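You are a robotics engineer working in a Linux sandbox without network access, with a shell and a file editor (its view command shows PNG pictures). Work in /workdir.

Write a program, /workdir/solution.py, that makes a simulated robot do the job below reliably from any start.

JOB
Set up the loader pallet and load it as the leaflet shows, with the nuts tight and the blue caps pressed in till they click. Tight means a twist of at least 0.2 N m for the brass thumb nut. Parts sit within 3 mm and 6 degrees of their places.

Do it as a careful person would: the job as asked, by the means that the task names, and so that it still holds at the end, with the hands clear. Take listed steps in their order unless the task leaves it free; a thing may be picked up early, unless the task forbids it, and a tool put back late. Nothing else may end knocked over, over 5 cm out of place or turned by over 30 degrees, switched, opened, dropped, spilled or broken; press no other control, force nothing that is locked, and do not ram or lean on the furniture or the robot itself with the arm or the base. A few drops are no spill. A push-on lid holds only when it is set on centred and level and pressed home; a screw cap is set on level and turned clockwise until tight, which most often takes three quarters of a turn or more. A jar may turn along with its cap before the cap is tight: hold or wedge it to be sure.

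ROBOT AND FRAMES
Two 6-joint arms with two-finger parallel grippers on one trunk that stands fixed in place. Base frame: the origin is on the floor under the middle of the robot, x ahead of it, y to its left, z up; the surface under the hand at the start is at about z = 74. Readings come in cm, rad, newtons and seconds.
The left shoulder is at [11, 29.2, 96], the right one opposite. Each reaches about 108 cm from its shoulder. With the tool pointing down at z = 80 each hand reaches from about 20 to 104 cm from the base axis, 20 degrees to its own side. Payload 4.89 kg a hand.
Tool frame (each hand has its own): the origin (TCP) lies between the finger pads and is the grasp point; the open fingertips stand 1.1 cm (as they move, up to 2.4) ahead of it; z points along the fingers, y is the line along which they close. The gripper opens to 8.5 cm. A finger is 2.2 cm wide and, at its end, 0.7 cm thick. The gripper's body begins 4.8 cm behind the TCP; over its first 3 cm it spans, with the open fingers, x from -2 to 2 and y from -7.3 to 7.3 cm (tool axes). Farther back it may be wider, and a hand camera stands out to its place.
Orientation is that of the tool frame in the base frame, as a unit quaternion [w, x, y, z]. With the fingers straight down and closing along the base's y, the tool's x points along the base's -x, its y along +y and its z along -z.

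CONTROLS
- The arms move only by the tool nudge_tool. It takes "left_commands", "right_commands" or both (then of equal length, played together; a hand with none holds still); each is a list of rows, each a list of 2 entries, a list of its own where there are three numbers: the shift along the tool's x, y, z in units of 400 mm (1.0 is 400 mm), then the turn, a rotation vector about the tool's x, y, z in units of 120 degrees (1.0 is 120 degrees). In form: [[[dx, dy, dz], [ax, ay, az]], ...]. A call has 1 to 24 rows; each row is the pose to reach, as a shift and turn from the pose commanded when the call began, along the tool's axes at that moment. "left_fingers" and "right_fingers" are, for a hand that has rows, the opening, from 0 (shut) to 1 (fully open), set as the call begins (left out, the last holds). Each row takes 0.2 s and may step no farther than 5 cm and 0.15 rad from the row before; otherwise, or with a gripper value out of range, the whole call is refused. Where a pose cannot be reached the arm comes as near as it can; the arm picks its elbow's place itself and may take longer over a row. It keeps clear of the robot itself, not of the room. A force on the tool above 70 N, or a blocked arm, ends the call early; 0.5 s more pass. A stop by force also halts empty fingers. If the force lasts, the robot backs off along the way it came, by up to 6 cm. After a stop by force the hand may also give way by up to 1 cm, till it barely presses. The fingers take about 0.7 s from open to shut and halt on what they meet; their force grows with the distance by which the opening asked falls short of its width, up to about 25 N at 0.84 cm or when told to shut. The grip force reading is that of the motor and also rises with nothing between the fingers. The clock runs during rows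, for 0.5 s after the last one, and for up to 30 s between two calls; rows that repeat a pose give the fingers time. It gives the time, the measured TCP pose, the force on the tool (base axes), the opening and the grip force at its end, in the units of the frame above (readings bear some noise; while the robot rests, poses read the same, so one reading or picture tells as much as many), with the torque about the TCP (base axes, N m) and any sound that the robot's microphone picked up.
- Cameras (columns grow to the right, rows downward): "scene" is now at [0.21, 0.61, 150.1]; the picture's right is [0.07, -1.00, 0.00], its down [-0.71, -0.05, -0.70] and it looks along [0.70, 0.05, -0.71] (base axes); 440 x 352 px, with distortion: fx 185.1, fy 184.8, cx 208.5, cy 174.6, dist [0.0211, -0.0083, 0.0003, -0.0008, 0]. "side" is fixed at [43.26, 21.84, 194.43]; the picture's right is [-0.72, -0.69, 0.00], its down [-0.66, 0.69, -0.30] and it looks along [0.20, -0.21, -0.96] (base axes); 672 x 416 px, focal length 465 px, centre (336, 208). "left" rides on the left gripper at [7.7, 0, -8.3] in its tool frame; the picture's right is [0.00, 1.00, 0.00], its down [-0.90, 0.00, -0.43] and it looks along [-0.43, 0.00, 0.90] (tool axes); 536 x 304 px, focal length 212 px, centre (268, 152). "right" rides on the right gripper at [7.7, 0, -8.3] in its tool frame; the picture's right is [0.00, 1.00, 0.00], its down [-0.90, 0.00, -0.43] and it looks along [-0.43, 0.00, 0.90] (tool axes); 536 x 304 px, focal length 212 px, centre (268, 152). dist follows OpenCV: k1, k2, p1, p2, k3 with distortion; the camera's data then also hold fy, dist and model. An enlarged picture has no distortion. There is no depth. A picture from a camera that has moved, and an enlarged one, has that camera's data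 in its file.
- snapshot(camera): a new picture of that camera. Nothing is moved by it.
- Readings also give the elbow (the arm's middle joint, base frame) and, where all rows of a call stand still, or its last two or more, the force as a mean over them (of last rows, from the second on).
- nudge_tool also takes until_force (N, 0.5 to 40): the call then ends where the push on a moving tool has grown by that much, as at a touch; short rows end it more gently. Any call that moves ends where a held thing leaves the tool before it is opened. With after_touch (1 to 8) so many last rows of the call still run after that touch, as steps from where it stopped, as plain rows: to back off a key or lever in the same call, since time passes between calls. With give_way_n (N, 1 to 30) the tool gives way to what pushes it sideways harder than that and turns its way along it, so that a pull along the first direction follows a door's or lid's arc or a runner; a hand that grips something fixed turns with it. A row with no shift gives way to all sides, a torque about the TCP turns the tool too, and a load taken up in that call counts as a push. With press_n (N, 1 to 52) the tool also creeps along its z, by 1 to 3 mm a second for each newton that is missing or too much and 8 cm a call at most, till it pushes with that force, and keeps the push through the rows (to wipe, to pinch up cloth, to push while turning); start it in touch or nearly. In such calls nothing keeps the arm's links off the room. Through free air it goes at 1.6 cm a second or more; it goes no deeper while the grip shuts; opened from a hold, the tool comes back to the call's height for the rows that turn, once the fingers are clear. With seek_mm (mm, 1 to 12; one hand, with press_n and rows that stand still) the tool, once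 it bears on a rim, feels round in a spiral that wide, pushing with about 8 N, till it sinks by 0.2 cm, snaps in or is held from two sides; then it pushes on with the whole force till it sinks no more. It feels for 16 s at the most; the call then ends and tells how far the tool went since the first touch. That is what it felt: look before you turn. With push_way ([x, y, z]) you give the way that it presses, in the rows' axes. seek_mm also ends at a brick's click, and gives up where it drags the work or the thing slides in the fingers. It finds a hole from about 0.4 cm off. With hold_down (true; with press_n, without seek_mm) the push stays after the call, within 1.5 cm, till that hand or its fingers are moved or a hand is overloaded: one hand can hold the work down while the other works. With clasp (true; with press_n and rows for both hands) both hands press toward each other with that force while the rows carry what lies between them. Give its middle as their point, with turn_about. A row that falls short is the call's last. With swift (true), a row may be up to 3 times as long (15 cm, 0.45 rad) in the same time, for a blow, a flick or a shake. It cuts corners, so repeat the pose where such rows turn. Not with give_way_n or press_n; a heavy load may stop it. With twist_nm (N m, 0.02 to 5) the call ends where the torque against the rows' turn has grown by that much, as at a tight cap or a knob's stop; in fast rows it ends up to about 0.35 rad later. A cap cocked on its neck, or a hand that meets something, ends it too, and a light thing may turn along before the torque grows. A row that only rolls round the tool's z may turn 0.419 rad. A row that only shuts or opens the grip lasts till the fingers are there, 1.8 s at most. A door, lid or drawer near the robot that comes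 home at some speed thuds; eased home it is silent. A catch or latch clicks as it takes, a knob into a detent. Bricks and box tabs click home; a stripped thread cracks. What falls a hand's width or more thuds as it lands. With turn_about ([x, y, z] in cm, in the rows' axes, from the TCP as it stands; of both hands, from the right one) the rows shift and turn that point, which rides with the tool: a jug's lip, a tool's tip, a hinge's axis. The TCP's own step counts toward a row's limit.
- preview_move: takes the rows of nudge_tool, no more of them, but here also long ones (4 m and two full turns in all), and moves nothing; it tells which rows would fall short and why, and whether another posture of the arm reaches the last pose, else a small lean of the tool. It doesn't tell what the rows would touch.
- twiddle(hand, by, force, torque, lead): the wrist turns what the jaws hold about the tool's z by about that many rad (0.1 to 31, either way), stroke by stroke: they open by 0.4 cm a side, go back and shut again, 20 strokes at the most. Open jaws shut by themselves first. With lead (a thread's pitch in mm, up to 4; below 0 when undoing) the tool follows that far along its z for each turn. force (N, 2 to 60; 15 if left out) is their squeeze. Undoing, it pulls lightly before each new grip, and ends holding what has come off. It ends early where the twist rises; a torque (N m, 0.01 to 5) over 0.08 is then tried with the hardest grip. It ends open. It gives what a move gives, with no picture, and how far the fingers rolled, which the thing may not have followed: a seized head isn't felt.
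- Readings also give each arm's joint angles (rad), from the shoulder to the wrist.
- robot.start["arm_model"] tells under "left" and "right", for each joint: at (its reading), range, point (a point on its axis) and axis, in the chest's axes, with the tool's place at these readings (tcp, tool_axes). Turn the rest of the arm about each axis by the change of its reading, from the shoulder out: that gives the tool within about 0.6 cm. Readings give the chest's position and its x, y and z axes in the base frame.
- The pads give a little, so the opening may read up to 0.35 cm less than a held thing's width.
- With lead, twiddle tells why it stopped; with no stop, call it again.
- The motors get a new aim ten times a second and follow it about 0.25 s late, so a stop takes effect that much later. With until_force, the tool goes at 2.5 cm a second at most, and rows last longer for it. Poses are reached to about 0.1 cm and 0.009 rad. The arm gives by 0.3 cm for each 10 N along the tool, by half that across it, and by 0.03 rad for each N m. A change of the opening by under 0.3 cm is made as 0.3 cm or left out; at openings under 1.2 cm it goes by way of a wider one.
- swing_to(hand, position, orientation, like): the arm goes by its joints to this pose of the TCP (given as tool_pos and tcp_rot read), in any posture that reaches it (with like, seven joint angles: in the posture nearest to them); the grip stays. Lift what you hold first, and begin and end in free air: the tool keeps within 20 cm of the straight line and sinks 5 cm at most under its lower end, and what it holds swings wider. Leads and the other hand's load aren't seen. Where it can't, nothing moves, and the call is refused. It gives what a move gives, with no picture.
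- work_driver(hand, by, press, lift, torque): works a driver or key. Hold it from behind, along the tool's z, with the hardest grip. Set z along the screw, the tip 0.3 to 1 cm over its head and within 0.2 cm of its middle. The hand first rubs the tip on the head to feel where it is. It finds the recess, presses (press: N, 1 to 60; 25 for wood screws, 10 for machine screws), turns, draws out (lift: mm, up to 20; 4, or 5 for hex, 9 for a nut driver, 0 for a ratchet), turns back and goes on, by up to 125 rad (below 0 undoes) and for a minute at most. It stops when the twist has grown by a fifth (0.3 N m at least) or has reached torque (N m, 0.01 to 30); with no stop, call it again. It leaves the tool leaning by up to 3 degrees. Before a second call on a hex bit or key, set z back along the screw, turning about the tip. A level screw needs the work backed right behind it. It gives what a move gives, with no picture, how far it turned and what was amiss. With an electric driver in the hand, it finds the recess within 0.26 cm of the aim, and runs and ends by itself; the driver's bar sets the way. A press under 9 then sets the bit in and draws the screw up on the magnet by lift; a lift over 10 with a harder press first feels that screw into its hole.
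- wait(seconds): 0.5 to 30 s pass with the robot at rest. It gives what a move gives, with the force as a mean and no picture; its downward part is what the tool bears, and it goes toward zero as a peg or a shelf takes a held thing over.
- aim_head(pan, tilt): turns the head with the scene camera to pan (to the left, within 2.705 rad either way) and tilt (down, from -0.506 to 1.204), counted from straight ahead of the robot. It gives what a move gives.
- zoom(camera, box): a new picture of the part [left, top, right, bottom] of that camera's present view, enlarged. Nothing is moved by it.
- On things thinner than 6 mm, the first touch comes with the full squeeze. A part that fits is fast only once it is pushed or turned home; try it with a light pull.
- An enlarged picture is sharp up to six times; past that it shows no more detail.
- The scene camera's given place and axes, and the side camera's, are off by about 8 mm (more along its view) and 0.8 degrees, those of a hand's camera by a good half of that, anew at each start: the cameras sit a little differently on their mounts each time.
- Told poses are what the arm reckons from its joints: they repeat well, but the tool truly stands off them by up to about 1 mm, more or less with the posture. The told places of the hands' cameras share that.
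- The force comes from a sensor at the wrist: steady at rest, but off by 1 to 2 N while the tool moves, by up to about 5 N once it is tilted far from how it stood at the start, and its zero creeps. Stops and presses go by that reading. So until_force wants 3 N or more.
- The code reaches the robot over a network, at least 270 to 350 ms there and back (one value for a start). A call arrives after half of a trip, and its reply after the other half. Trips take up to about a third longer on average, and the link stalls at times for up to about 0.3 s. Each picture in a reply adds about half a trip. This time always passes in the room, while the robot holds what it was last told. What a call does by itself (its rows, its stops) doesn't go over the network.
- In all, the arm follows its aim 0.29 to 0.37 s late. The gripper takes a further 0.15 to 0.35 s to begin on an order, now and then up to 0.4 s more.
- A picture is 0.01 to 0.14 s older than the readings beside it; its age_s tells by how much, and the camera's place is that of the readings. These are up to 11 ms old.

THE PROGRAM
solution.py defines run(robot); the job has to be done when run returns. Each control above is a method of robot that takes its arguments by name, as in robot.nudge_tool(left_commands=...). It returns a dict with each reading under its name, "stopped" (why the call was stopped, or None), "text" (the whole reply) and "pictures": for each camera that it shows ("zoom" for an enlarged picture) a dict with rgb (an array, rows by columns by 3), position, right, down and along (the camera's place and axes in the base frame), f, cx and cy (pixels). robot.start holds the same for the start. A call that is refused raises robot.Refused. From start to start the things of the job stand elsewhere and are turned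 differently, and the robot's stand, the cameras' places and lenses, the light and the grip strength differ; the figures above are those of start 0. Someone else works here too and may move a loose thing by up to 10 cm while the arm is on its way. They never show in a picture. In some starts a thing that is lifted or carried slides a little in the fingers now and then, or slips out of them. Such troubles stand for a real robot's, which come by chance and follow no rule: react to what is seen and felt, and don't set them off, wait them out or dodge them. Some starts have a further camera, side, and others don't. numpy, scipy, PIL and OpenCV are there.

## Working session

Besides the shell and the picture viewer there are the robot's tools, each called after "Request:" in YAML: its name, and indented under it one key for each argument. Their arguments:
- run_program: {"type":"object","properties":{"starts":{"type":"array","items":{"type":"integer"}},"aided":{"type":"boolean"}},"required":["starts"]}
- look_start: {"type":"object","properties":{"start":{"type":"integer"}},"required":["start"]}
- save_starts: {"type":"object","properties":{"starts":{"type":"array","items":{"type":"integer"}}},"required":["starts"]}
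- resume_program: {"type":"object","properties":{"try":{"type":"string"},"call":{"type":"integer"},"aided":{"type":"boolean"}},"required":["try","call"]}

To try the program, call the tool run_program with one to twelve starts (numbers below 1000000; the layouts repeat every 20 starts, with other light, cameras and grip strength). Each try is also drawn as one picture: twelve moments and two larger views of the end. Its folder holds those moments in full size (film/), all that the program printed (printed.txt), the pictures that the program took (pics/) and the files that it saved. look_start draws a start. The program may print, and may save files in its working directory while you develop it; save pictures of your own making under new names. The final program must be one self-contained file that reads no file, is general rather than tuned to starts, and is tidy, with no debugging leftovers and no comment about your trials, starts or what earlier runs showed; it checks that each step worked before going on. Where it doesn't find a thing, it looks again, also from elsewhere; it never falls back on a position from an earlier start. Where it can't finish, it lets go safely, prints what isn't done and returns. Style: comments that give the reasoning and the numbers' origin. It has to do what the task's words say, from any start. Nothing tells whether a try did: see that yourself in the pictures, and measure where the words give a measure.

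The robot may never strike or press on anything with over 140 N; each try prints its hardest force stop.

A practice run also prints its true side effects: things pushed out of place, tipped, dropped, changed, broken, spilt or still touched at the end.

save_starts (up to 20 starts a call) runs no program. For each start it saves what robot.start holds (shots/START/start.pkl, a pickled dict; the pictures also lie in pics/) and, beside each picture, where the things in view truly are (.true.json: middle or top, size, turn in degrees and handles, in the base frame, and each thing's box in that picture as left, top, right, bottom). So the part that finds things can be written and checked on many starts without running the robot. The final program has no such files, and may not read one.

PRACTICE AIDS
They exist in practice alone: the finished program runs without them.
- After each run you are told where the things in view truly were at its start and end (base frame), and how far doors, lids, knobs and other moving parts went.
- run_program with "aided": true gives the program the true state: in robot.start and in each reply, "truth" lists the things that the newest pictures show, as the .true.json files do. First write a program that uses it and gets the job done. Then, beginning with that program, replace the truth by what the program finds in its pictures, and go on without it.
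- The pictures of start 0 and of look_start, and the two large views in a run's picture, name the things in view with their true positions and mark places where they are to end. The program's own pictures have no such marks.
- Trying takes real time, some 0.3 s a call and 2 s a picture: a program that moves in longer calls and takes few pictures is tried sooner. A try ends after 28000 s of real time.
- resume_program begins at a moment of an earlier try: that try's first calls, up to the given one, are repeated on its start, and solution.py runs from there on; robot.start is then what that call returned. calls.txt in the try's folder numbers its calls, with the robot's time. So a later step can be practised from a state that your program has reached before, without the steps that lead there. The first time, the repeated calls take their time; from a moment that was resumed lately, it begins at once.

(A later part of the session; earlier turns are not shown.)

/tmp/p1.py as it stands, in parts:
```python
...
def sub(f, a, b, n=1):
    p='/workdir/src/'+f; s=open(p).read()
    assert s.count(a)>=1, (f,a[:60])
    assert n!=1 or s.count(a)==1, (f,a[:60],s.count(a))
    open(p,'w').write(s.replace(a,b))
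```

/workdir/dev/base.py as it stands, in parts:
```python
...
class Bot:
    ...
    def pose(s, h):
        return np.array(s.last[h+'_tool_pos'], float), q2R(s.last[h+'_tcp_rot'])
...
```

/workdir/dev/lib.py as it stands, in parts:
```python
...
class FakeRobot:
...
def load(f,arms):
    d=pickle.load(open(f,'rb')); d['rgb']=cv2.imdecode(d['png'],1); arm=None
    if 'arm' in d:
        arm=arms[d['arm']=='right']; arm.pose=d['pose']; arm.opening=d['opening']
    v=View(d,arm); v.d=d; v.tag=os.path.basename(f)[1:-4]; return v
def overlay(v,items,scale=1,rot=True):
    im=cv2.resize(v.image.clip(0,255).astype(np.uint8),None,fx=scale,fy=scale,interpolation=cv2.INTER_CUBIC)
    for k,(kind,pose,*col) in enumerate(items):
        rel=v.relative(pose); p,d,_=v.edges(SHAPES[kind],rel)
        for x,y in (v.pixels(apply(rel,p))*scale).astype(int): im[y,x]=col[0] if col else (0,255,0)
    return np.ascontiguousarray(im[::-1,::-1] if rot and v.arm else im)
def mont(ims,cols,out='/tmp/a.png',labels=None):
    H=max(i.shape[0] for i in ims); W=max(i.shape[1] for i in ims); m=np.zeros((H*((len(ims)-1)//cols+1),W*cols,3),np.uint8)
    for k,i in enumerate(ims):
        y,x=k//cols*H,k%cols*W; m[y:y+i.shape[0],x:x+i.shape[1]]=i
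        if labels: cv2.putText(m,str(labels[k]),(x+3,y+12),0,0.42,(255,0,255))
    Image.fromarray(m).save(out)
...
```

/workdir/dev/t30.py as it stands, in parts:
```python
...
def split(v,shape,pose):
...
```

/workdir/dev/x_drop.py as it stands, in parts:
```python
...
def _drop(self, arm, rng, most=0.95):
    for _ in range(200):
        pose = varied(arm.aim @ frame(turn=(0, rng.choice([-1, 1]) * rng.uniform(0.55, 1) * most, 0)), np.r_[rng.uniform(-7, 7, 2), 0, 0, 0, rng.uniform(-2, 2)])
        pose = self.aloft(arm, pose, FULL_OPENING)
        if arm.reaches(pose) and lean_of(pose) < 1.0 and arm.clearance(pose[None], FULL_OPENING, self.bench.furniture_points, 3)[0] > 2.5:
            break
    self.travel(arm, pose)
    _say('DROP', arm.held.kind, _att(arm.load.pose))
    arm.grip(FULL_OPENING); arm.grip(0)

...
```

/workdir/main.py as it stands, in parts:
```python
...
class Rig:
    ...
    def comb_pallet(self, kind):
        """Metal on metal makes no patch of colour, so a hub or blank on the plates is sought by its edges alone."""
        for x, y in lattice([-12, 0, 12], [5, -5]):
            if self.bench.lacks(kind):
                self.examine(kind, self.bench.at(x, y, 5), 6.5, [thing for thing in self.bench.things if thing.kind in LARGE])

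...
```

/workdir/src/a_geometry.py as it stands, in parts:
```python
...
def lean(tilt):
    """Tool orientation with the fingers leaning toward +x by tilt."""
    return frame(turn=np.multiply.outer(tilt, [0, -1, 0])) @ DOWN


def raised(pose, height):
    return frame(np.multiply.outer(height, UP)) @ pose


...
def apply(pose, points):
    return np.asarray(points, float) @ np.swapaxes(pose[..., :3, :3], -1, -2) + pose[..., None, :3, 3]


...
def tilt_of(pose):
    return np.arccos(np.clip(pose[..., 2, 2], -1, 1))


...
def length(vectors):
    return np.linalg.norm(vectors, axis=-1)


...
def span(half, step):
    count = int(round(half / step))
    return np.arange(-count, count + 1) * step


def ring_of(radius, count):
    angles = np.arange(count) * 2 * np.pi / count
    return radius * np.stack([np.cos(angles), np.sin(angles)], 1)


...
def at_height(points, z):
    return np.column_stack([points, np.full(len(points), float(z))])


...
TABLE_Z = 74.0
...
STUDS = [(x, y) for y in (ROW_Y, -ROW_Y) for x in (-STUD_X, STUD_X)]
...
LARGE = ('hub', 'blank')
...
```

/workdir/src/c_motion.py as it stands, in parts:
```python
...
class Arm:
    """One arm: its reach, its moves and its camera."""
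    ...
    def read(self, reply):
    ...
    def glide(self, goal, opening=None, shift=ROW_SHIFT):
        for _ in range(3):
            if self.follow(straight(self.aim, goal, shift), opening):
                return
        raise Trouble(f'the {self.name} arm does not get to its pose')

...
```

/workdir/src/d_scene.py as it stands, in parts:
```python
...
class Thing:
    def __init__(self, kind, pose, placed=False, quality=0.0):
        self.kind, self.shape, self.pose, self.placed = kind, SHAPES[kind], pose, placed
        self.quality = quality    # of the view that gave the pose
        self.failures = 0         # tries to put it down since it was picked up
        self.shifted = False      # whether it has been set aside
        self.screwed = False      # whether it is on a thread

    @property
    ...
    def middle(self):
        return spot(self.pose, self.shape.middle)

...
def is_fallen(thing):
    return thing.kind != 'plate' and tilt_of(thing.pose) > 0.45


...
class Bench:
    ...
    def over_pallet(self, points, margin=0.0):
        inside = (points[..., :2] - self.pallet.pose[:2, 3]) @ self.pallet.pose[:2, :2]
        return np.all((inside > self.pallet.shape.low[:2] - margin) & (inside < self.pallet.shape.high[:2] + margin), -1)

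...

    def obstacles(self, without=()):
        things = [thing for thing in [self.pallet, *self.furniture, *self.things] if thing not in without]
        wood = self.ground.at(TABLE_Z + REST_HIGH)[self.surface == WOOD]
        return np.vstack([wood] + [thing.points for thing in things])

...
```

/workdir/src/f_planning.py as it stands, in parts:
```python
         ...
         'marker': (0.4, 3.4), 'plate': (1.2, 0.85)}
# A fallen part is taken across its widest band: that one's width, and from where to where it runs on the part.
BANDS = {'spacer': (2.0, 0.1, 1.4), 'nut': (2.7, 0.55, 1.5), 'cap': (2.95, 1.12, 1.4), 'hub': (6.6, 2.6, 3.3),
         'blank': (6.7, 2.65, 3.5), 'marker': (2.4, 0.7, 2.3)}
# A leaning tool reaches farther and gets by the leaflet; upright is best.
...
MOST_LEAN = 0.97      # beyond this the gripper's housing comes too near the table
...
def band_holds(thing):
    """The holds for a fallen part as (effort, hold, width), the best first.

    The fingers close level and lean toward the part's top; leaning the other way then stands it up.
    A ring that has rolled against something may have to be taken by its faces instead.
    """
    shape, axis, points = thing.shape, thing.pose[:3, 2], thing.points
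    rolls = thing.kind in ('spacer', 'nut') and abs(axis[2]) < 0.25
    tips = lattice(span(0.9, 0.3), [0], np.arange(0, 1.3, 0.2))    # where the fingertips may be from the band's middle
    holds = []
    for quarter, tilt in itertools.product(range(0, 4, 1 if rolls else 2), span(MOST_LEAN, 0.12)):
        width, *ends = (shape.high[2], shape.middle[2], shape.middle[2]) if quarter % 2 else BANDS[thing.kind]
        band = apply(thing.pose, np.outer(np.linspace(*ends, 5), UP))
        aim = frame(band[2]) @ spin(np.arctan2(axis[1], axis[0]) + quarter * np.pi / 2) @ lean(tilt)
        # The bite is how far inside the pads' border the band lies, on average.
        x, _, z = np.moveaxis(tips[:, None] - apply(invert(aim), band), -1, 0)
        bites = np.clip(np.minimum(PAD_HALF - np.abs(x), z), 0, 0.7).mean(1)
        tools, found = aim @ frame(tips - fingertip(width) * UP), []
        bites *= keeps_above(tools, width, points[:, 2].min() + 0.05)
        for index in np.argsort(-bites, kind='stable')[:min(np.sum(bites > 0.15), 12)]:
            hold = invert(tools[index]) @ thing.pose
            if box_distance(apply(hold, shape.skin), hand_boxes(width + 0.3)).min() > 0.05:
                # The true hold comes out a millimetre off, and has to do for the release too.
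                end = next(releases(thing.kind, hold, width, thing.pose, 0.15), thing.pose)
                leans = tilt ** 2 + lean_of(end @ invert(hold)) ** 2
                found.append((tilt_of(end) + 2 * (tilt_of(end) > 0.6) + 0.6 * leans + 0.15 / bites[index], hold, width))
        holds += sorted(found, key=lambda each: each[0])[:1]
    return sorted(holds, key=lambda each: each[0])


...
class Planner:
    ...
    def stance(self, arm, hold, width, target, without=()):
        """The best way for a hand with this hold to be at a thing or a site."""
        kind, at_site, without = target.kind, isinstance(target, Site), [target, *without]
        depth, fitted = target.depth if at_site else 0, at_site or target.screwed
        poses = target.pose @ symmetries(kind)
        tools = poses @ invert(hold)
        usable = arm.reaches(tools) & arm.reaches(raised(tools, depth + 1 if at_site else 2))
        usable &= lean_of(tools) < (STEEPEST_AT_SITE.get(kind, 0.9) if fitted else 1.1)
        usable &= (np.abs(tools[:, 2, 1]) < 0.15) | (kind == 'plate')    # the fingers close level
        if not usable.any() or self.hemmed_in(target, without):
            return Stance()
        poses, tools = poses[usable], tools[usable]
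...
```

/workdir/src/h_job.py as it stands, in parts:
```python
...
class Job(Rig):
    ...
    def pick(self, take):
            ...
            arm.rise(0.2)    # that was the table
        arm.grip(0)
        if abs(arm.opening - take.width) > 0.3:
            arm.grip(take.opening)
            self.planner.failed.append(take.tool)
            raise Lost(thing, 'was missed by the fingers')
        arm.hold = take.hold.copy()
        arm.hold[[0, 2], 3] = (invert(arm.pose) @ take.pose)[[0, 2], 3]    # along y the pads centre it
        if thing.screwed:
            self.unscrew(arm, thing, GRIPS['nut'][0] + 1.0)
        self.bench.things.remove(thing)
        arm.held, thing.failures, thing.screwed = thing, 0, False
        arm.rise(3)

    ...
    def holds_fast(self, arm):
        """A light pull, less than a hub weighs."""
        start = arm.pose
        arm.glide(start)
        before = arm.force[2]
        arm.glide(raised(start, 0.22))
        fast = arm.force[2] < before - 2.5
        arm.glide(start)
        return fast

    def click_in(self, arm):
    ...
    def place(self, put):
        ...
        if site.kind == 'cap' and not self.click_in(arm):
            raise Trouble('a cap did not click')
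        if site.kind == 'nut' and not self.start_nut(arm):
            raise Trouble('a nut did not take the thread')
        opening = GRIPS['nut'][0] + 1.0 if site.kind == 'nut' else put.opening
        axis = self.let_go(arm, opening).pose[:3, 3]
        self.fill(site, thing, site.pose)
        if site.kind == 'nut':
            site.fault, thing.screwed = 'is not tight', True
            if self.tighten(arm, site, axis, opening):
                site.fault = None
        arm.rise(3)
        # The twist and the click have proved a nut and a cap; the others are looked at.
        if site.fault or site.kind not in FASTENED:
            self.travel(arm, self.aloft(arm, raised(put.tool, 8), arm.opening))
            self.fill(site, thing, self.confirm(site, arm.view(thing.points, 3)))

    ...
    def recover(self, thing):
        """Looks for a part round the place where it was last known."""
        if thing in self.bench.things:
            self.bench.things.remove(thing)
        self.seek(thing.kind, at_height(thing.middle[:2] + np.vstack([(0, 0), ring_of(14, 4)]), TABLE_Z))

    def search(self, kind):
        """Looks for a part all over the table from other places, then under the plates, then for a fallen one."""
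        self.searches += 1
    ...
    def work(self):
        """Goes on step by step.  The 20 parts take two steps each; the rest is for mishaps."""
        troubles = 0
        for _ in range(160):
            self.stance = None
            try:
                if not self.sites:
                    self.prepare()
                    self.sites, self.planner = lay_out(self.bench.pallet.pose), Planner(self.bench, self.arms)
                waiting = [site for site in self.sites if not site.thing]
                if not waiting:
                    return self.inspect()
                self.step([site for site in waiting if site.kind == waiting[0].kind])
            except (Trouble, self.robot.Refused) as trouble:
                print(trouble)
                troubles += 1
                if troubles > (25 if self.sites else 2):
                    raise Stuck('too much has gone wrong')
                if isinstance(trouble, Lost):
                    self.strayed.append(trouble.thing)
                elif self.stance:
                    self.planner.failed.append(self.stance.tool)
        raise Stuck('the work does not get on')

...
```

```bash
cd /workdir; sed -n 1,379p src/a_geometry.py
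```

```text
"""Sets up the loader pallet and loads it in the leaflet's order.

Spacers, pocket plates, thumb nuts, finished hubs (back row), blue caps, cast
blanks (front row), lot marker.  Every part has an edge model that is fitted to
the hand cameras' pictures: to find it, to see how it lies in the fingers, and
to check it at its place.  Lengths are in cm, angles in rad, poses 4 x 4.
"""
import copy
import itertools

import cv2
import numpy as np
from scipy import ndimage
from scipy.spatial import cKDTree
from scipy.spatial.transform import Rotation


class Trouble(Exception):
    """A step did not work out; the caller may look again and repeat it."""


class Lost(Trouble):
    """A part is no longer where it was known to be."""

    def __init__(self, thing, how):
        super().__init__(f'a {thing.kind} {how}')
        self.thing = thing


class Stuck(Exception):
    """There is no way to go on."""


# ------------------------------------------------------------------- poses

UP = np.array([0.0, 0.0, 1.0])
DOWN = np.diag([-1.0, 1.0, -1.0, 1.0])   # fingers down, closing along y


def frame(position=(0, 0, 0), turn=(0, 0, 0)):
    """Pose, or array of poses, from positions and rotation vectors."""
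    position, turn = np.broadcast_arrays(np.array(position, float), np.array(turn, float))
    pose = np.tile(np.eye(4), position.shape[:-1] + (1, 1))
    matrices = Rotation.from_rotvec(turn.reshape(-1, 3).copy()).as_matrix()
    pose[..., :3, :3] = matrices.reshape(position.shape + (3,))
    pose[..., :3, 3] = position
    return pose


def spin(yaw):
    return frame(turn=np.multiply.outer(yaw, UP))


def lean(tilt):
    """Tool orientation with the fingers leaning toward +x by tilt."""
    return frame(turn=np.multiply.outer(tilt, [0, -1, 0])) @ DOWN


def raised(pose, height):
    return frame(np.multiply.outer(height, UP)) @ pose


def invert(pose):
    return np.linalg.inv(pose)


def apply(pose, points):
    return np.asarray(points, float) @ np.swapaxes(pose[..., :3, :3], -1, -2) + pose[..., None, :3, 3]


def spot(pose, point):
    return pose[..., :3, :3] @ np.asarray(point, float) + pose[..., :3, 3]


def turn_of(pose):
    return Rotation.from_matrix(pose[..., :3, :3]).as_rotvec()


def angle_between(poses, other):
    return np.arccos(np.clip(((poses[..., :3, :3] * other[:3, :3]).sum((-1, -2)) - 1) / 2, -1, 1))


def yaw_of(pose):
    return np.arctan2(pose[..., 1, 0], pose[..., 0, 0])


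def tilt_of(pose):
    return np.arccos(np.clip(pose[..., 2, 2], -1, 1))


def wrap(angle):
    return (angle + np.pi) % (2 * np.pi) - np.pi


def length(vectors):
    return np.linalg.norm(vectors, axis=-1)


def unit(vectors):
    return vectors / (length(vectors)[..., None] + 1e-12)


def lattice(*axes):
    """All combinations of the axes' values, one to a row."""
    return np.stack(np.meshgrid(*axes, indexing='ij'), -1).reshape(-1, len(axes)).astype(float)


def span(half, step):
    count = int(round(half / step))
    return np.arange(-count, count + 1) * step


def ring_of(radius, count):
    angles = np.arange(count) * 2 * np.pi / count
    return radius * np.stack([np.cos(angles), np.sin(angles)], 1)


def rectangle(x0, x1, y0, y1):
    return [(x0, y0), (x1, y0), (x1, y1), (x0, y1)]


def along_loop(loop, step):
    """Evenly spread points on a polygon's sides, and the sides' directions."""
    points, directions = [], []
    for a, b in zip(loop, np.roll(loop, -1, 0)):
        count = max(1, int(round(length(b - a) / step)))
        points.append(a + np.outer((np.arange(count) + 0.5) / count, b - a))
        directions.append(np.tile(unit(b - a), (count, 1)))
    return np.vstack(points), np.vstack(directions)


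def at_height(points, z):
    return np.column_stack([points, np.full(len(points), float(z))])


# ------------------------------------------------------------------ shapes

class Section:
    """A plane region, shrunk by a hair so that its own border lies outside."""

    def __init__(self, loops):
        corners = np.vstack(loops)
        self.scale = min(100.0, 1500 / np.ptp(corners, axis=0).max())
        self.origin = corners.min(0) - 3 / self.scale
        size = np.ceil(np.ptp(corners, axis=0) * self.scale).astype(int) + 7
        mask = np.zeros(size[::-1], np.uint8)
        cv2.fillPoly(mask, [np.round((loop - self.origin) * self.scale).astype(np.int32) for loop in loops], 1)
        self.mask = cv2.erode(mask, np.ones((5, 5), np.uint8)) > 0

    def holds(self, a, b):
        rows, columns = self.mask.shape
        column = np.clip(np.round((a - self.origin[0]) * self.scale), 0, columns - 1).astype(int)
        row = np.clip(np.round((b - self.origin[1]) * self.scale), 0, rows - 1).astype(int)
        return self.mask[row, column]


class Turned:
    """A solid of revolution about z; the profile lists (radius, height) anticlockwise."""

    def __init__(self, profile, at=(0, 0, 0)):
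        self.profile, self.pose = np.array(profile, float), frame(at)
        solid_core = np.outer(self.profile[:, 0] == 0, [0.1, 0])   # the axis is no border
        self.section = Section([self.profile - solid_core])

    def contains(self, points):
        return self.section.holds(length(points[..., :2]), points[..., 2])

    def edges(self, eye):
        """The profile's circles, and the flanks' outlines as seen from the eye."""
        points, directions = [], []
        for (r, z), (r2, z2) in zip(self.profile, np.roll(self.profile, -1, 0)):
            if r > 0:
                circle = ring_of(r, int(np.clip(40 * r, 24, 64)))
                points.append(at_height(circle, z))
                directions.append(at_height(circle[:, ::-1] * [-1, 1] / r, 0))
            if z2 - z > 0.3:
                grazing = (r + (r2 - r) * (eye[2] - z) / (z2 - z)) / (length(eye[:2]) + 1e-6)
                for side in (-1, 1) if abs(grazing) < 0.95 else ():
                    angle = np.arctan2(eye[1], eye[0]) + side * np.arccos(grazing)
                    a, b = np.array([[r, r, z], [r2, r2, z2]]) * [np.cos(angle), np.sin(angle), 1]
                    count = int((z2 - z) / 0.2)
                    points.append(a + np.outer((np.arange(count) + 0.5) / count, b - a))
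                    directions.append(np.tile(unit(b - a), (count, 1)))
        return np.vstack(points), np.vstack(directions)

    def skin(self):
        outline = np.vstack([self.profile, along_loop(self.profile, 0.8)[0]])
        points = np.vstack([at_height(ring_of(r, int(14 * r) + 1), z) for r, z in outline])
        return points[np.unique(np.round(points / 0.25), axis=0, return_index=True)[1]]


class Slab:
    """Polygons (an outline, then its holes) drawn out from one height to another."""

    def __init__(self, loops, bottom, top, step, pose=np.eye(4)):
        self.loops = [np.array(loop, float) for loop in loops]
        self.bottom, self.top, self.step, self.pose = bottom, top, step, pose
        self.section = Section(self.loops)
        sides = [along_loop(loop, step) for loop in self.loops]
        self.rim, self.rim_directions = (np.vstack(part) for part in zip(*sides))

    def contains(self, points):
        between = (points[..., 2] > self.bottom + 0.02) & (points[..., 2] < self.top - 0.02)
        return between & self.section.holds(points[..., 0], points[..., 1])

    def edges(self, eye):
        points = [at_height(self.rim, self.top), at_height(self.rim, self.bottom)]
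        directions = [at_height(self.rim_directions, 0)] * 2
        if self.top - self.bottom > 2:
            for z in np.arange(self.bottom + self.step / 2, self.top, self.step):
                points.append(at_height(self.loops[0], z))
                directions.append(np.tile(UP, (len(self.loops[0]), 1)))
        return np.vstack(points), np.vstack(directions)

    def skin(self):
        low, high = self.loops[0].min(0), self.loops[0].max(0)
        face = lattice(np.arange(low[0], high[0], self.step), np.arange(low[1], high[1], self.step))
        face = face[self.section.holds(face[:, 0], face[:, 1])]
        levels = np.linspace(self.top, self.bottom, int((self.top - self.bottom) / 1.4) + 1)
        return np.vstack([at_height(face, self.top)] + [at_height(self.rim, z) for z in levels])


class Shape:
    """A rigid thing made of solids."""

    # Steps along a line of sight: fine near the edge, then as far as the tallest part.
    STEPS = np.r_[np.arange(0.04, 0.5, 0.04), np.arange(0.5, 9, 0.15)]

    def __init__(self, *solids):
        self.solids = solids
        self.skin = np.vstack([apply(solid.pose, solid.skin()) for solid in solids])
        self.low, self.high = self.skin.min(0), self.skin.max(0)
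        self.radius = length(self.skin[:, :2]).max()
        self.middle = np.array([0, 0, (self.low[2] + self.high[2]) / 2])
        self.size = max(self.radius, self.high[2] - self.middle[2])

    def contains(self, points):
        return np.any([solid.contains(apply(invert(solid.pose), points)) for solid in self.solids], 0)

    def edges(self, eye):
        """Points on the edges that show from the eye, and the edges' directions."""
        points, directions = [], []
        for solid in self.solids:
            p, d = solid.edges(spot(invert(solid.pose), eye))
            points.append(apply(solid.pose, p))
            directions.append(d @ solid.pose[:3, :3].T)
        points, directions = np.vstack(points), np.vstack(directions)
        sight = points[:, None] + self.STEPS[:, None] * unit(eye - points)[:, None]
        shown = ~self.contains(sight).any(1)
        return points[shown], directions[shown]


def cylinder(radius, bottom, top, at=(0, 0, 0)):
    return Turned([(0, bottom), (radius, bottom), (radius, top), (0, top)], at)


# The sizes below were measured in enlarged hand-camera pictures.  A part's
# origin is the middle of its underside.  The pallet's origin is on its top,
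# amid the studs; x runs along it toward the ring, y toward the back row.
TABLE_Z = 74.0
PALLET_THICK, SPACER_HIGH, PLATE_THICK, HUB_HIGH = 1.2, 1.5, 0.5, 7.2
STUD_X, ROW_Y, STUD_HIGH, RING_X, RING_HIGH = 13.8, 4.4, 2.92, 17.9, 0.88
POCKETS_X = (-8.0, 0.0, 8.0)
POST = np.array([4.0, 2.8])
CAP_PLUG = 1.12                     # how far a clicked cap reaches into the hub
PALLET_OUTLINE = rectangle(-16.41, 19.96, -10.43, 10.43)
LETTERING = [rectangle(-8.5, 8.5, 8.4 * side, 10.2 * side) for side in (-1, 1)]
STUDS = [(x, y) for y in (ROW_Y, -ROW_Y) for x in (-STUD_X, STUD_X)]


def stud(at=(0, 0, 0), bottom=0.0):
    return Turned([(0, bottom), (0.4, bottom), (0.4, STUD_HIGH - 0.1), (0.3, STUD_HIGH), (0, STUD_HIGH)], at)


def spacer(at=(0, 0, 0)):
    return Turned([(0.45, 0), (1, 0), (1, 1.43), (0.94, 1.5), (0.5, 1.5), (0.44, 1.44)], at)


def socket(at=(0, 0, 0)):
    return Turned([(1.26, 0), (1.69, 0), (1.69, RING_HIGH), (1.26, RING_HIGH)], at)


PLATE_BODY = Slab(
    [[(15.3, -1.8), (15.3, 1.8), (12, 4.2), (-12, 4.2), (-15.3, 1.8), (-15.3, -1.8), (-12, -4.2), (12, -4.2)]]
    + [ring_of(3.54, 4) + (x, 0) for x in POCKETS_X]
    + [ring_of(0.463, 20) + (x, 0) for x in (-STUD_X, STUD_X)], 0, PLATE_THICK, 0.5)
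PALLET_BODY = Slab([PALLET_OUTLINE], -PALLET_THICK, 0, 0.6)
PALLET_FITTINGS = [stud((x, y, 0)) for x, y in STUDS] + [socket((RING_X, 0, 0))]

SHAPES = {
    'spacer': Shape(spacer()),
    'nut': Shape(Turned([(0.44, 0), (0.97, 0), (0.97, 0.5), (1.36, 0.53), (1.36, 1.54), (1.3, 1.6),
                         (0.48, 1.6), (0.43, 1.54)])),
    'cap': Shape(Turned([(0, 0), (0.93, 0), (0.95, CAP_PLUG), (1.48, CAP_PLUG), (1.48, 1.4), (0.69, 1.4),
                         (0.69, 2.9), (0, 2.9)])),
    'hub': Shape(Turned([(0, 0), (2.3, 0), (2.3, 2.6), (3.3, 2.6), (3.3, 3.3), (3.05, 3.6), (1.8, 3.63),
                         (1.6, 3.85), (1.6, 7.08), (1.5, 7.2), (1.1, 7.2), (1, 7.08), (1, 0.2), (0, 0.2)])),
    'blank': Shape(Turned([(0.95, 0), (2.28, 0), (2.34, 2.65), (3.34, 2.65), (3.35, 3.5), (1.9, 3.8),
                           (1.7, 4), (1.63, 7.15), (1.5, 7.3), (0.98, 7.3)])),
    'marker': Shape(cylinder(1.19, 0, 2.8), Slab([rectangle(-2, 2, -0.2, 0.2)], 2.8, 5.8, 0.3)),
    'plate': Shape(PLATE_BODY, *[cylinder(0.6, 0.5, 2.3, (*(side * POST), 0)) for side in (-1, 1)]),
    'pallet': Shape(PALLET_BODY, *PALLET_FITTINGS),
    'outline': Shape(PALLET_BODY),
    'fittings': Shape(*PALLET_FITTINGS),
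    'stud': Shape(stud()),
    'stud tip': Shape(stud(bottom=SPACER_HIGH + PLATE_THICK)),
    'spaced pallet': Shape(PALLET_BODY, *PALLET_FITTINGS, *[spacer((x, y, 0)) for x, y in STUDS]),
    'socket': Shape(socket()),
    # An A3 sheet that leans back on a stand; the origin is the middle of its lower edge.
    'leaflet': Shape(Slab([rectangle(-21.1, 21.1, 0, 29.7)], -0.2, 0, 1.0, frame(turn=(np.radians(58.5), 0, 0)))),
    'bin': Shape(Slab([rectangle(-7.4, 7.4, -11.2, 11.2)], 0, 12.8, 1.0)),
}
COUNTS = {'spacer': 4, 'plate': 2, 'nut': 4, 'hub': 3, 'cap': 3, 'blank': 3, 'marker': 1}
LARGE = ('hub', 'blank')
MOST_TILT = {'spacer': np.pi / 2}    # it is the same both ways up


def attitudes(kind):
    """The ways in which a part may lie with its middle at the origin, each with the yaws that it may have."""
    rolls = np.arange(6 if kind == 'marker' else 1) * np.pi / 6    # the others are round
    for tilt, roll in itertools.product(np.arange(0, MOST_TILT.get(kind, np.pi) + 0.01, np.pi / 12), rolls):
        count = max(1, int(round(24 * np.sin(tilt))))
        pose = frame(turn=(0, tilt, 0)) @ spin(roll) @ frame(-SHAPES[kind].middle)
        yield pose, np.arange(count) * 2 * np.pi / count


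# ----------------------------------------------------------------- gripper

FULL_OPENING = 8.5
PAD_HALF = 1.1
# The hand camera in the tool frame as the robot's description gives it; its
# axes are the picture's right, down and the line of sight.
CAMERA_PITCH = np.arcsin(0.4303)
CAMERA_MOUNT = frame((7.7, 0, -8.29), (0, -CAMERA_PITCH, 0)) @ spin(np.pi / 2)


def fingertip(opening):
    """How far the tips stand ahead of the TCP: they swing on 5.7 cm links."""
    return np.sqrt(5.715 ** 2 - (opening / 2 - 0.5) ** 2) - 3.27


def hand_boxes(opening):
    """The gripper as boxes (low corner, high corner) in the tool frame; the fingers come first."""
    y, z = opening / 2, fingertip(opening)
    finger = [((-PAD_HALF, y, z - 3.8), (PAD_HALF, y + 0.7, z)),               # pad
              ((-PAD_HALF, y + 0.7, z - 4.3), (PAD_HALF, y + 1.3, z - 0.6)),   # its back
              ((-2, y, -5), (2, y + 3.1, z - 4.2))]                            # knuckle
    other = [((a[0], -b[1], a[2]), (b[0], -a[1], b[2])) for a, b in finger]
    body = [((-2, -7.3, -11), (2, 7.3, -4.8)),         # outer links
            ((-3.8, -4.2, -22), (3.8, 4.2, -7.8)),     # housing
            ((-5.5, -1.8, -16), (0, 1.8, -8.3)),       # plug
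            ((0, -2.3, -16), (9.8, 2.3, -7.4))]        # camera
    return np.array(finger + other + body, float)


def corners_of(boxes):
    return np.vstack([lattice(*np.transpose(box)) for box in boxes])


def box_distance(points, boxes):
    """Distance from each point to the nearest box; below zero inside one."""
    nearest = np.inf
    for low, high in boxes:
        outside = np.maximum(low - points, points - high)
        nearest = np.minimum(nearest, length(np.maximum(outside, 0)) + np.minimum(outside.max(-1), 0))
    return nearest


def sight_blocked(eye, points, boxes):
    """Whether the line from the eye to each point passes through a box."""
    rate = 1 / (points - eye + 1e-9)
    blocked = np.zeros(points.shape[:-1], bool)
    for low, high in boxes:
        a, b = (low - eye) * rate, (high - eye) * rate
        enters, leaves = np.minimum(a, b).max(-1), np.maximum(a, b).min(-1)
        blocked |= (enters < leaves) & (leaves > 0) & (enters < 1)
    return blocked
```

```bash
cd /workdir; grep '#' runs/020_start1/moves.txt | grep -v 'SITE\|PLACED\|INSERT\|STRAY' | tail -22 | cut -c1-200;  grep '#' runs/020_start2/moves.txt | grep -v 'SITE\|PLACED\|INSERT\|STRAY' | tail -22 | cut -c1-200; cat dev/show.py; ls runs/020_start1 | head -20
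```

```text
   # IDENT 126_close_look blank at [64.76  3.84 77.88] -> [67.29  3.74 79.1 ] tilt 93 dir 171 score 0.59 cpu 4
   # STEP blank view 128 cpu 188
   # PICK blank left cost 0.00 [74.14 31.09 74.  ] tilt 0 dir -64 lean 0 width 3.3 bbbm
   # STEP blank view 129 cpu 189
   # HOLD 129_place blank [ 0.01  0.    0.   -0.   -0.    0.  ] [0.62 0.61]
   # STEP blank view 131 cpu 190
   # PICK blank left cost 0.00 [76.22 19.18 74.  ] tilt 0 dir 166 lean 0 width 3.3 bbm
   # STEP blank view 132 cpu 191
   # HOLD 132_place blank [ 0.05 -0.01  0.   -0.   -0.    0.  ] [0.59 0.64]
   # STEP blank view 134 cpu 193
   # STEP blank view 134 cpu 198
   # IDENT 136_close_look blank at [64.63  3.88 77.88] -> [67.24  3.72 79.16] tilt 92 dir 171 score 0.57 cpu 3
   # STEP blank view 138 cpu 204
   # REOPEN ['blank', 'marker']
   # STEP blank view 138 cpu 208
   # STEP blank view 138 cpu 212
   # IDENT 140_close_look blank at [64.64  3.88 77.88] -> [67.29  3.73 79.19] tilt 93 dir 171 score 0.60 cpu 3
   # STEP blank view 142 cpu 217
   # REOPEN ['blank', 'marker']
   # STEP blank view 142 cpu 221
   # PRINT giving up: no blank can be brought to its site
   # PRINT not done: a blank is not in place; a marker is not in place
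   # IDENT 091_close_look hub at [69.69  4.02 77.84] -> [70.9   2.63 76.6 ] tilt 38 dir 134 score 0.60 cpu 4
   # STEP hub view 93 cpu 140
   # PICK hub right cost 0.00 [ 77.53 -29.92  74.  ] tilt 0 dir 3 lean 0 width 3.2 bbbccchhhm
   # STEP hub view 94 cpu 141
   # HOLD 094_place hub [ 0.06 -0.02  0.   -0.   -0.    0.  ] [0.63 0.74]
   # STEP hub view 96 cpu 141
   # PICK hub right cost 0.03 [ 97.04 -41.16  74.  ] tilt 0 dir -160 lean 0 width 3.2 bbbccchhm
   # STEP hub view 97 cpu 142
   # HOLD 097_place hub [-0.04 -0.02  0.   -0.   -0.   -0.  ] [0.71 0.81]
   # STEP hub view 99 cpu 143
   # STEP hub view 99 cpu 147
   # IDENT 101_close_look hub at [69.71  4.06 77.84] -> [70.85  2.7  76.67] tilt 36 dir 135 score 0.60 cpu 4
   # STEP hub view 103 cpu 153
   # REOPEN ['hub', 'cap', 'cap', 'cap', 'blank', 'blank', 'blank', 'marker']
   # STEP hub view 103 cpu 157
   # STEP hub view 103 cpu 161
   # IDENT 105_close_look hub at [69.74  4.03 77.84] -> [70.89  2.58 76.67] tilt 38 dir 134 score 0.55 cpu 3
   # STEP hub view 107 cpu 167
   # REOPEN ['hub', 'cap', 'cap', 'cap', 'blank', 'blank', 'blank', 'marker']
   # STEP hub view 107 cpu 170
   # PRINT giving up: no hub can be brought to its site
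   # PRINT not done: a hub is not in place; a cap is not in place; a cap is not in place; a cap is not in place; a blank is not in place; a blank is not in place; a blank is not in place; a marker is 
from lib import *
d=sys.argv[1]; pat=sys.argv[2]; cols=int(sys.argv[3]) if len(sys.argv)>3 else 4
s=int(d.split('start')[1].strip('/')); r=FakeRobot(s); A=[Arm(r,'left'),Arm(r,'right')]
import re
vs=[load(f,A) for f in sorted(glob.glob(f'/workdir/runs/{d}/v*.pkl')) if re.search(pat,os.path.basename(f))]
mont([overlay(v,[]) for v in vs],cols,labels=[v.tag for v in vs])
calls.txt
film
film.png
moves.txt
pics
printed.txt
solution.py
state039.pk
state040.pk
state044.pk
state045.pk
state047.pk
state048.pk
state050.pk
state051.pk
state053.pk
state054.pk
state056.pk
state057.pk
state059.pk
```

```bash
cd /workdir/dev; python3 - <<'E'
from lib import *
ims=[];lab=[]
for d,pat in (('020_start1',('140','141')),('020_start2',('105','106'))):
    s=int(d.split('start')[1]); r=FakeRobot(s); A=[Arm(r,'left'),Arm(r,'right')]
    for p in pat:
        v=load(glob.glob(f'/workdir/runs/{d}/v{p}*')[0],A); ims.append(overlay(v,[])); lab.append(d+' '+v.tag)
mont(ims,2,labels=lab)
E
```

```text
(no output)
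```

View /tmp/a.png

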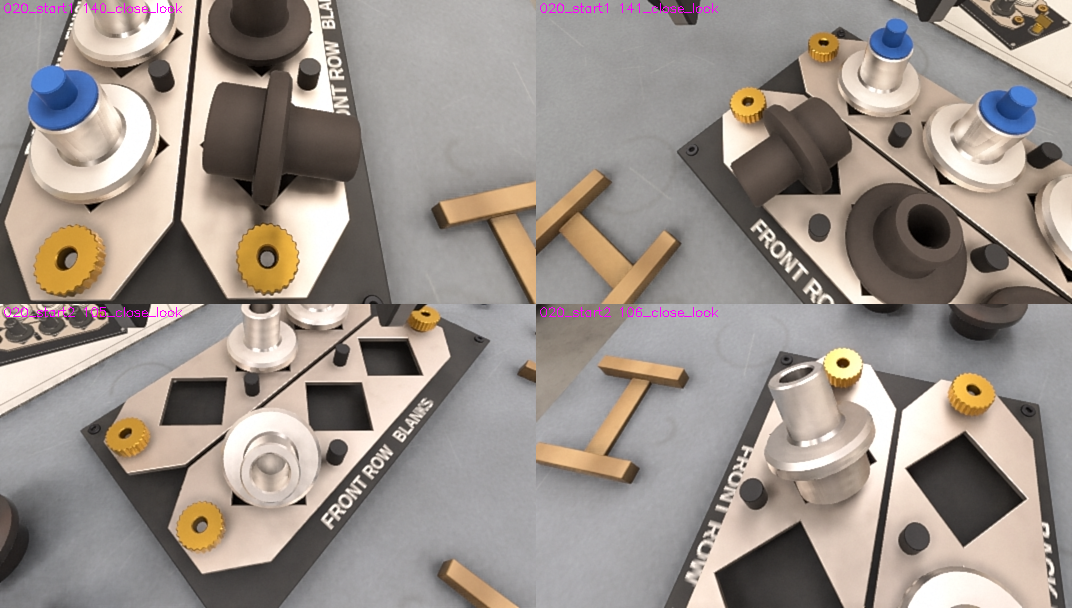

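```bash
cd /workdir; grep '#' runs/020_start11/moves.txt | grep -v 'SITE\|PLACED\|STEP' | awk '/a plate has left/{n++} n>=2' | cut -c1-190 | sed -n 1,200p | grep -n 'blank' | sed -n 1,60p
```

```text
16:   # PICK blank left cost 0.00 [59.82 27.07 74.  ] tilt 0 dir -107 lean 0 width 3.3 bbbm
17:   # DROP blank [58.3  -0.09 85.85] tilt 0 dir 177 at -4.0 -5.7
18:   # PRINT a blank has left the fingers
19:   # STRAY 307_look blank [36.4 -1.3] 0.13
20:   # IDENT 309_close_look blank at [36.38 -1.31 76.68] -> [31.35 -0.13 76.08] tilt 80 dir 2 score -0.02 cpu 3
21:   # STRAY 311_look blank [60.7 -3.1] 0.15 [73.2  8.1] 0.13
22:   # STRAY 312_look blank [73.2  8.1] 0.08
23:   # IDENT 313_close_look blank at [60.71 -3.06 77.88] -> [63.51 -0.84 76.97] tilt 33 dir -154 score 0.19 cpu 3
24:   # IDENT 315_close_look blank at [73.25  8.08 77.88] -> [69.11  4.44 80.95] tilt 152 dir 31 score 0.22 cpu 3
25:   # STRAY 317_look blank [70.6 11.3] 0.14
26:   # STRAY 318_look blank [70.1 11.3] 0.19
27:   # IDENT 319_close_look blank at [70.13 11.25 77.87] -> [71.98  9.08 72.67] tilt 29 dir 173 score 0.27 cpu 3
28:   # STRAY 321_look blank [35.3  0.8] 0.63
29:   # IDENT 323_close_look blank at [35.28  0.83 76.68] -> [31.65  1.96 75.04] tilt 61 dir -2 score 0.02 cpu 3
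30:   # STRAY 325_look blank [35.7 -9.5] 0.33
31:   # STRAY 326_look blank [ 59.5 -12. ] 0.33 [59.4 -4.9] 0.06
32:   # IDENT 327_close_look blank at [ 59.53 -11.97  77.88] -> [ 56.49 -15.65  75.49] tilt 89 dir 44 score 0.15 cpu 3
33:   # IDENT 329_close_look blank at [35.69 -9.47 76.68] -> [ 32.15 -13.42  79.81] tilt 153 dir 58 score 0.08 cpu 4
34:   # IDENT 331_close_look blank at [59.42 -4.89 77.88] -> [57.89 -1.56 72.79] tilt 30 dir -53 score 0.21 cpu 4
35:   # PICK blank left cost 0.00 [73.04 45.37 74.  ] tilt 0 dir -132 lean 0 width 3.3 bbm
36:   # PRINT a blank has left the fingers
37:   # IDENT 336_close_look blank at [73.24 45.44 77.65] -> [73.25 45.45 74.02] tilt 0 dir -88 score 0.62 cpu 4
38:   # PICK blank left cost 0.00 [73.25 45.44 74.  ] tilt 0 dir -88 lean 0 width 3.3 bbm
39:   # PRINT a blank has left the fingers
40:   # STRAY 339_look blank [71.3 11.4] 0.21 [72.9 34.4] 0.89
41:   # STRAY 340_look blank [70.8 11.7] 0.08
42:   # IDENT 341_close_look blank at [72.94 34.35 76.68] -> [70.49 31.73 78.6 ] tilt 114 dir 48 score 0.59 cpu 4
43:   # PICK blank left cost 0.02 [78.93 31.27 74.  ] tilt 0 dir 171 lean 0 width 3.3 bbm
44:   # HOLD 344_place blank [ 0.06  0.    0.   -0.   -0.    0.  ] [0.53 0.62]
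45:   # INSERT blank gap 4.17 False xy [-0.09  0.05]
46:   # PRINT a blank did not go in
47:   # HOLD 345_place blank [-0.05  0.01 -0.    0.    0.    0.  ] [0.4  0.39]
48:   # INSERT blank gap 4.32 False xy [ 0.04 -0.05]
49:   # PRINT a blank did not go in
50:   # REST blank ('[60.14 22.97 74.  ] tilt 0 dir 0', 'lean 0 cost 0.00') cpu 0
51:   # HOLD 346_set_aside blank [ 0.02  0.02 -0.    0.    0.    0.  ] [0.45 0.44]
52:   # PICK blank left cost 0.00 [60.14 22.97 74.  ] tilt 0 dir 0 lean 0 width 3.3 bbm
53:   # HOLD 349_place blank [ 0.05  0.01  0.    0.   -0.    0.  ] [0.52 0.6 ]
54:   # INSERT blank gap 4.29 False xy [0.   0.04]
55:   # PRINT a blank did not go in
56:   # HOLD 350_place blank [ 0. -0.  0.  0. -0.  0.] [0.58 0.58]
57:   # INSERT blank gap 4.19 False xy [-0.05 -0.03]
58:   # PRINT a blank did not go in
59:   # REST blank ('[49.34 27.77 74.  ] tilt 0 dir 0', 'lean 0 cost 0.00') cpu 0
60:   # HOLD 351_set_aside blank [-0.01 -0.    0.    0.   -0.    0.  ] [0.62 0.62]
61:   # PICK blank left cost 0.00 [49.34 27.77 74.  ] tilt 0 dir 0 lean 0 width 3.3 bbm
62:   # HOLD 354_place blank [ 0.06  0.01  0.    0.   -0.   -0.  ] [0.54 0.61]
63:   # INSERT blank gap 3.27 False xy [0.07 0.07]
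64:   # PRINT a blank did not go in
65:   # HOLD 355_place blank [ 0.09  0.01  0.05  0.16 -3.56  0.  ] [0.32 0.59]
66:   # INSERT blank gap 3.52 False xy [0.   0.07]
67:   # PRINT a blank did not go in
68:   # REST blank ('[60.14 22.97 74.  ] tilt 0 dir 0', 'lean 4 cost 0.00') cpu 0
69:   # HOLD 356_set_aside blank [ 0.15 -0.    0.07  0.08 -3.84  0.  ] [0.43 0.66]
70:   # PICK blank left cost 0.00 [60.14 22.97 74.  ] tilt 0 dir 0 lean 0 width 3.3 bbm
71:   # HOLD 359_place blank [ 0.03  0.01  0.   -0.   -0.    0.  ] [0.6  0.59]
72:   # INSERT blank gap 2.61 False xy [0.05 0.01]
73:   # PRINT a blank did not go in
74:   # HOLD 360_place blank [ 0.17  0.01  0.06  0.32 -5.25  0.  ] [0.32 0.66]
75:   # INSERT blank gap -0.01 True xy [0.01 0.03]
```

```bash
cd /workdir; python3 - <<'E'
exec(open('/tmp/p1.py').read())
sub('h_job.py','''        """A light pull, less than a hub weighs."""
        start = arm.pose
        arm.glide(start)
        before = arm.force[2]
        arm.glide(raised(start, 0.22))
        fast = arm.force[2] < before - 2.5
        arm.glide(start)
        return fast
''','''        """A light pull: a hand that can't follow by 0.22 cm pulls with 5 N, less than a hub weighs."""
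        start = arm.pose
        arm.glide(start)
        before = arm.pose[2, 3]
        arm.glide(raised(start, 0.22))
        fast = arm.pose[2, 3] < before + 0.08
        arm.glide(start)
        return fast
''')
sub('h_job.py','''        if thing.screwed:
''','''        if self.bench.on_stud(thing):
''')
sub('h_job.py','''arm.held, thing.failures, thing.screwed = thing, 0, False''','''arm.held, thing.failures = thing, 0''')
sub('h_job.py','''site.fault, thing.screwed = 'is not tight', True''','''site.fault = 'is not tight\'''')
sub('d_scene.py','''        self.screwed = False      # whether it is on a thread
''','')
sub('d_scene.py','''    def obstacles(self, without=()):''','''    def on_stud(self, thing):
        """Whether a nut sits on a stud, where it may have taken the thread."""
        studs = apply(self.pallet.pose, at_height(STUDS, 0))
        return thing.kind == 'nut' and not is_fallen(thing) and length((studs - thing.middle)[:, :2]).min() < 0.6

    def obstacles(self, without=()):''')
sub('f_planning.py','''at_site or target.screwed''','''at_site or self.bench.on_stud(target)''')
sub('h_job.py','''ring_of(14, 4)]), TABLE_Z))
''','''ring_of(14, 4)]), TABLE_Z))
        if thing.kind in LARGE and self.bench.over_pallet(thing.middle, 6):
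            self.comb_pallet(thing.kind)
''')
sub('h_job.py','range(160)','range(200)')
sub('h_job.py','(25 if self.sites','(40 if self.sites')
sub('f_planning.py','''# A fallen part is taken across its widest band: that one's width, and from where to where it runs on the part.
BANDS = {'spacer': (2.0, 0.1, 1.4), 'nut': (2.7, 0.55, 1.5), 'cap': (2.95, 1.12, 1.4), 'hub': (6.6, 2.6, 3.3),
         'blank': (6.7, 2.65, 3.5), 'marker': (2.4, 0.7, 2.3)}''','''# A fallen part is taken across a round band: its width, and from where to where it runs on the part.
# The widest is best, as it lies round the part's middle and stands out farthest from the table.
BANDS = {'spacer': [(2.0, 0.1, 1.4)], 'nut': [(2.7, 0.55, 1.5)], 'cap': [(2.95, 1.12, 1.4), (1.4, 1.8, 2.9)],
         'hub': [(6.6, 2.6, 3.3), (3.2, 4.2, 6.8), (4.6, 0.2, 2.2)], 'marker': [(2.4, 0.7, 2.3)],
         'blank': [(6.7, 2.65, 3.5), (3.3, 4.3, 6.9), (4.6, 0.2, 2.2)]}''')
sub('f_planning.py','''    rolls = thing.kind in ('spacer', 'nut') and abs(axis[2]) < 0.25
''','''    bands = [(0, *band) for band in BANDS[thing.kind]]
    if thing.kind in ('spacer', 'nut') and abs(axis[2]) < 0.25:
        bands.append((np.pi / 2, shape.high[2], shape.middle[2], shape.middle[2]))
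''')
sub('f_planning.py','''    for quarter, tilt in itertools.product(range(0, 4, 1 if rolls else 2), span(MOST_LEAN, 0.12)):
        width, *ends = (shape.high[2], shape.middle[2], shape.middle[2]) if quarter % 2 else BANDS[thing.kind]
''','''    for rank, side, tilt in itertools.product(range(len(bands)), (0, np.pi), span(MOST_LEAN, 0.12)):
        turn, width, *ends = bands[rank]
''')
sub('f_planning.py','''+ quarter * np.pi / 2) @ lean(tilt)''','''+ turn + side) @ lean(tilt)''')
sub('f_planning.py','''                found.append((tilt_of(end) + 2 * (tilt_of(end) > 0.6) + 0.6 * leans + 0.15 / bites[index], hold, width))''','''                effort = tilt_of(end) + 2 * (tilt_of(end) > 0.6) + 0.6 * leans + 0.15 / bites[index] + rank
                found.append((effort, hold, width))''')
E
dev/mk.sh; grep -n screwed src/* dev/tail.py; cd dev; cat t32.py; cat t22.py
```

```text
from lib import *
# the real step() on paper, with a part trapped in a pocket
import re
class Paper(Job):
    def pick(s,take):
        a,t=take.arm,take.target; s.bench.things.remove(t); a.held,a.hold,a.opening=t,take.hold,take.width; a.aim=a.pose=raised(take.tool,3); s.log.append('%s^%s%s%.0f'%(a.name[0],t.kind,'(unscrew)'*t.screwed,np.degrees(lean_of(take.tool)))); t.screwed=False; t.failures=0
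    def place(s,put):
        a=put.arm; t=a.held; s.fill(put.target,t,put.target.pose); t.screwed=t.kind=='nut'; s.bench.things.append(t); a.held=None; a.aim=a.pose=raised(put.tool,3); s.log.append('in')
    def set_aside(s,a,sites):
        put=s.planner.resting_place(a,sites); t=a.held
        if not put: raise Stuck('no room')
        t.pose=put.pose; t.shifted=True; s.bench.things.append(t); a.held=None; a.aim=a.pose=raised(put.tool,3); s.log.append('aside%s'%put.pose[:2,3].round(0))
    def recover(s,t): s.log.append('recover')
    def search(s,kind): raise Stuck('search '+kind)
    def inspect(s): pass
rng=np.random.default_rng(int(sys.argv[1]))
for d in sys.argv[2:]:
  for kind,tilt in (('nut',rng.choice([0,90,180])),('cap',rng.choice([68,115]))):
    ns=[int(m[1]) for m in re.finditer(r'STEP %s view (\d+)'%kind,open(f'/workdir/runs/{d}/moves.txt').read())]
    J=job_of(d,ns[0]); J.__class__=Paper; J.log=[]; B=J.bench; t0=time.time()
    for t in B.things: t.screwed=t.placed and t.kind=='nut'
    if len(B.loose(kind))<COUNTS[kind]: print('skip',d); continue
    t=B.loose(kind)[0]
    pose=frame(B.at(rng.choice(POCKETS_X)+rng.uniform(-.8,.8),(-1 if kind=='cap' else rng.choice([-1,1]))*ROW_Y+rng.uniform(-.8,.8),0))@spin(rng.uniform(0,6.28))@frame(turn=(0,np.radians(tilt),0))@frame(-t.shape.middle)
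    t.pose=raised(pose,B.pallet.pose[2,3]-apply(pose,t.shape.skin)[:,2].min())
    try:
        for it in range(80):
            waiting=[s for s in J.sites if not s.thing]
            if not waiting or waiting[0].kind==('hub' if kind=='nut' else 'blank'): J.log.append('OK'); break
            J.step([s for s in waiting if s.kind==waiting[0].kind])
    except Stuck as e: J.log.append('STUCK %s'%e)
    print(d,kind,tilt,'%.0fs'%(time.time()-t0),' '.join(J.log),flush=True)
from lib import *
# righting on paper
rng=np.random.default_rng(int(sys.argv[2]))
d=sys.argv[1]
CASES=[('spacer',90),('nut',180),('nut',90),('nut',110),('cap',180),('cap',115),('cap',68),('cap',122),('hub',180),('hub',112),('hub',70),('blank',180),('blank',113),('blank',70),('marker',90),('marker',78)]
for kind,tilt in CASES:
    J=job_of(d); B,P=J.bench,J.planner; log=[]; t0=time.time()
    t=B.loose(kind)[0]; B.things.remove(t)
    pose=frame(t.pose[:3,3])@spin(rng.uniform(0,6.28))@frame(turn=(0,np.radians(tilt),0))@spin(np.pi/2)@frame(-t.shape.middle)
    t.pose=raised(pose,TABLE_Z-apply(pose,t.shape.skin)[:,2].min()); B.things.append(t)
    sites=[s for s in J.sites if s.kind==kind]
    for it in range(5):
        take=P.first([t]) or P.culprit([t])
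        if not take: log.append('STUCK holds %d'%len(band_holds(t))); break
        a,u=take.arm,take.target; B.things.remove(u); a.held,a.hold,a.opening=u,take.hold,take.width; a.aim=a.pose=raised(take.tool,3)
        put=P.resting_place(a,sites)
        log.append('[%s %s w%.1f lean %.0f tip %.2f -> %s]'%(a.name[0],u.kind,take.width,np.degrees(lean_of(take.tool)),apply(take.tool,corners_of(hand_boxes(take.width)[:6]))[:,2].min()-TABLE_Z,put and 'tilt %.0f lean %.0f at %s'%(np.degrees(tilt_of(put.pose)),np.degrees(lean_of(put.tool)),put.pose[:2,3].round(0))))
        if not put: break
        u.pose=put.pose; B.things.append(u); a.held=None; a.aim=a.pose=raised(put.tool,3)
        if u is t and tilt_of(t.pose)<0.6: break
    print(kind,tilt,'%.0fs'%(time.time()-t0),' '.join(log),flush=True)
```

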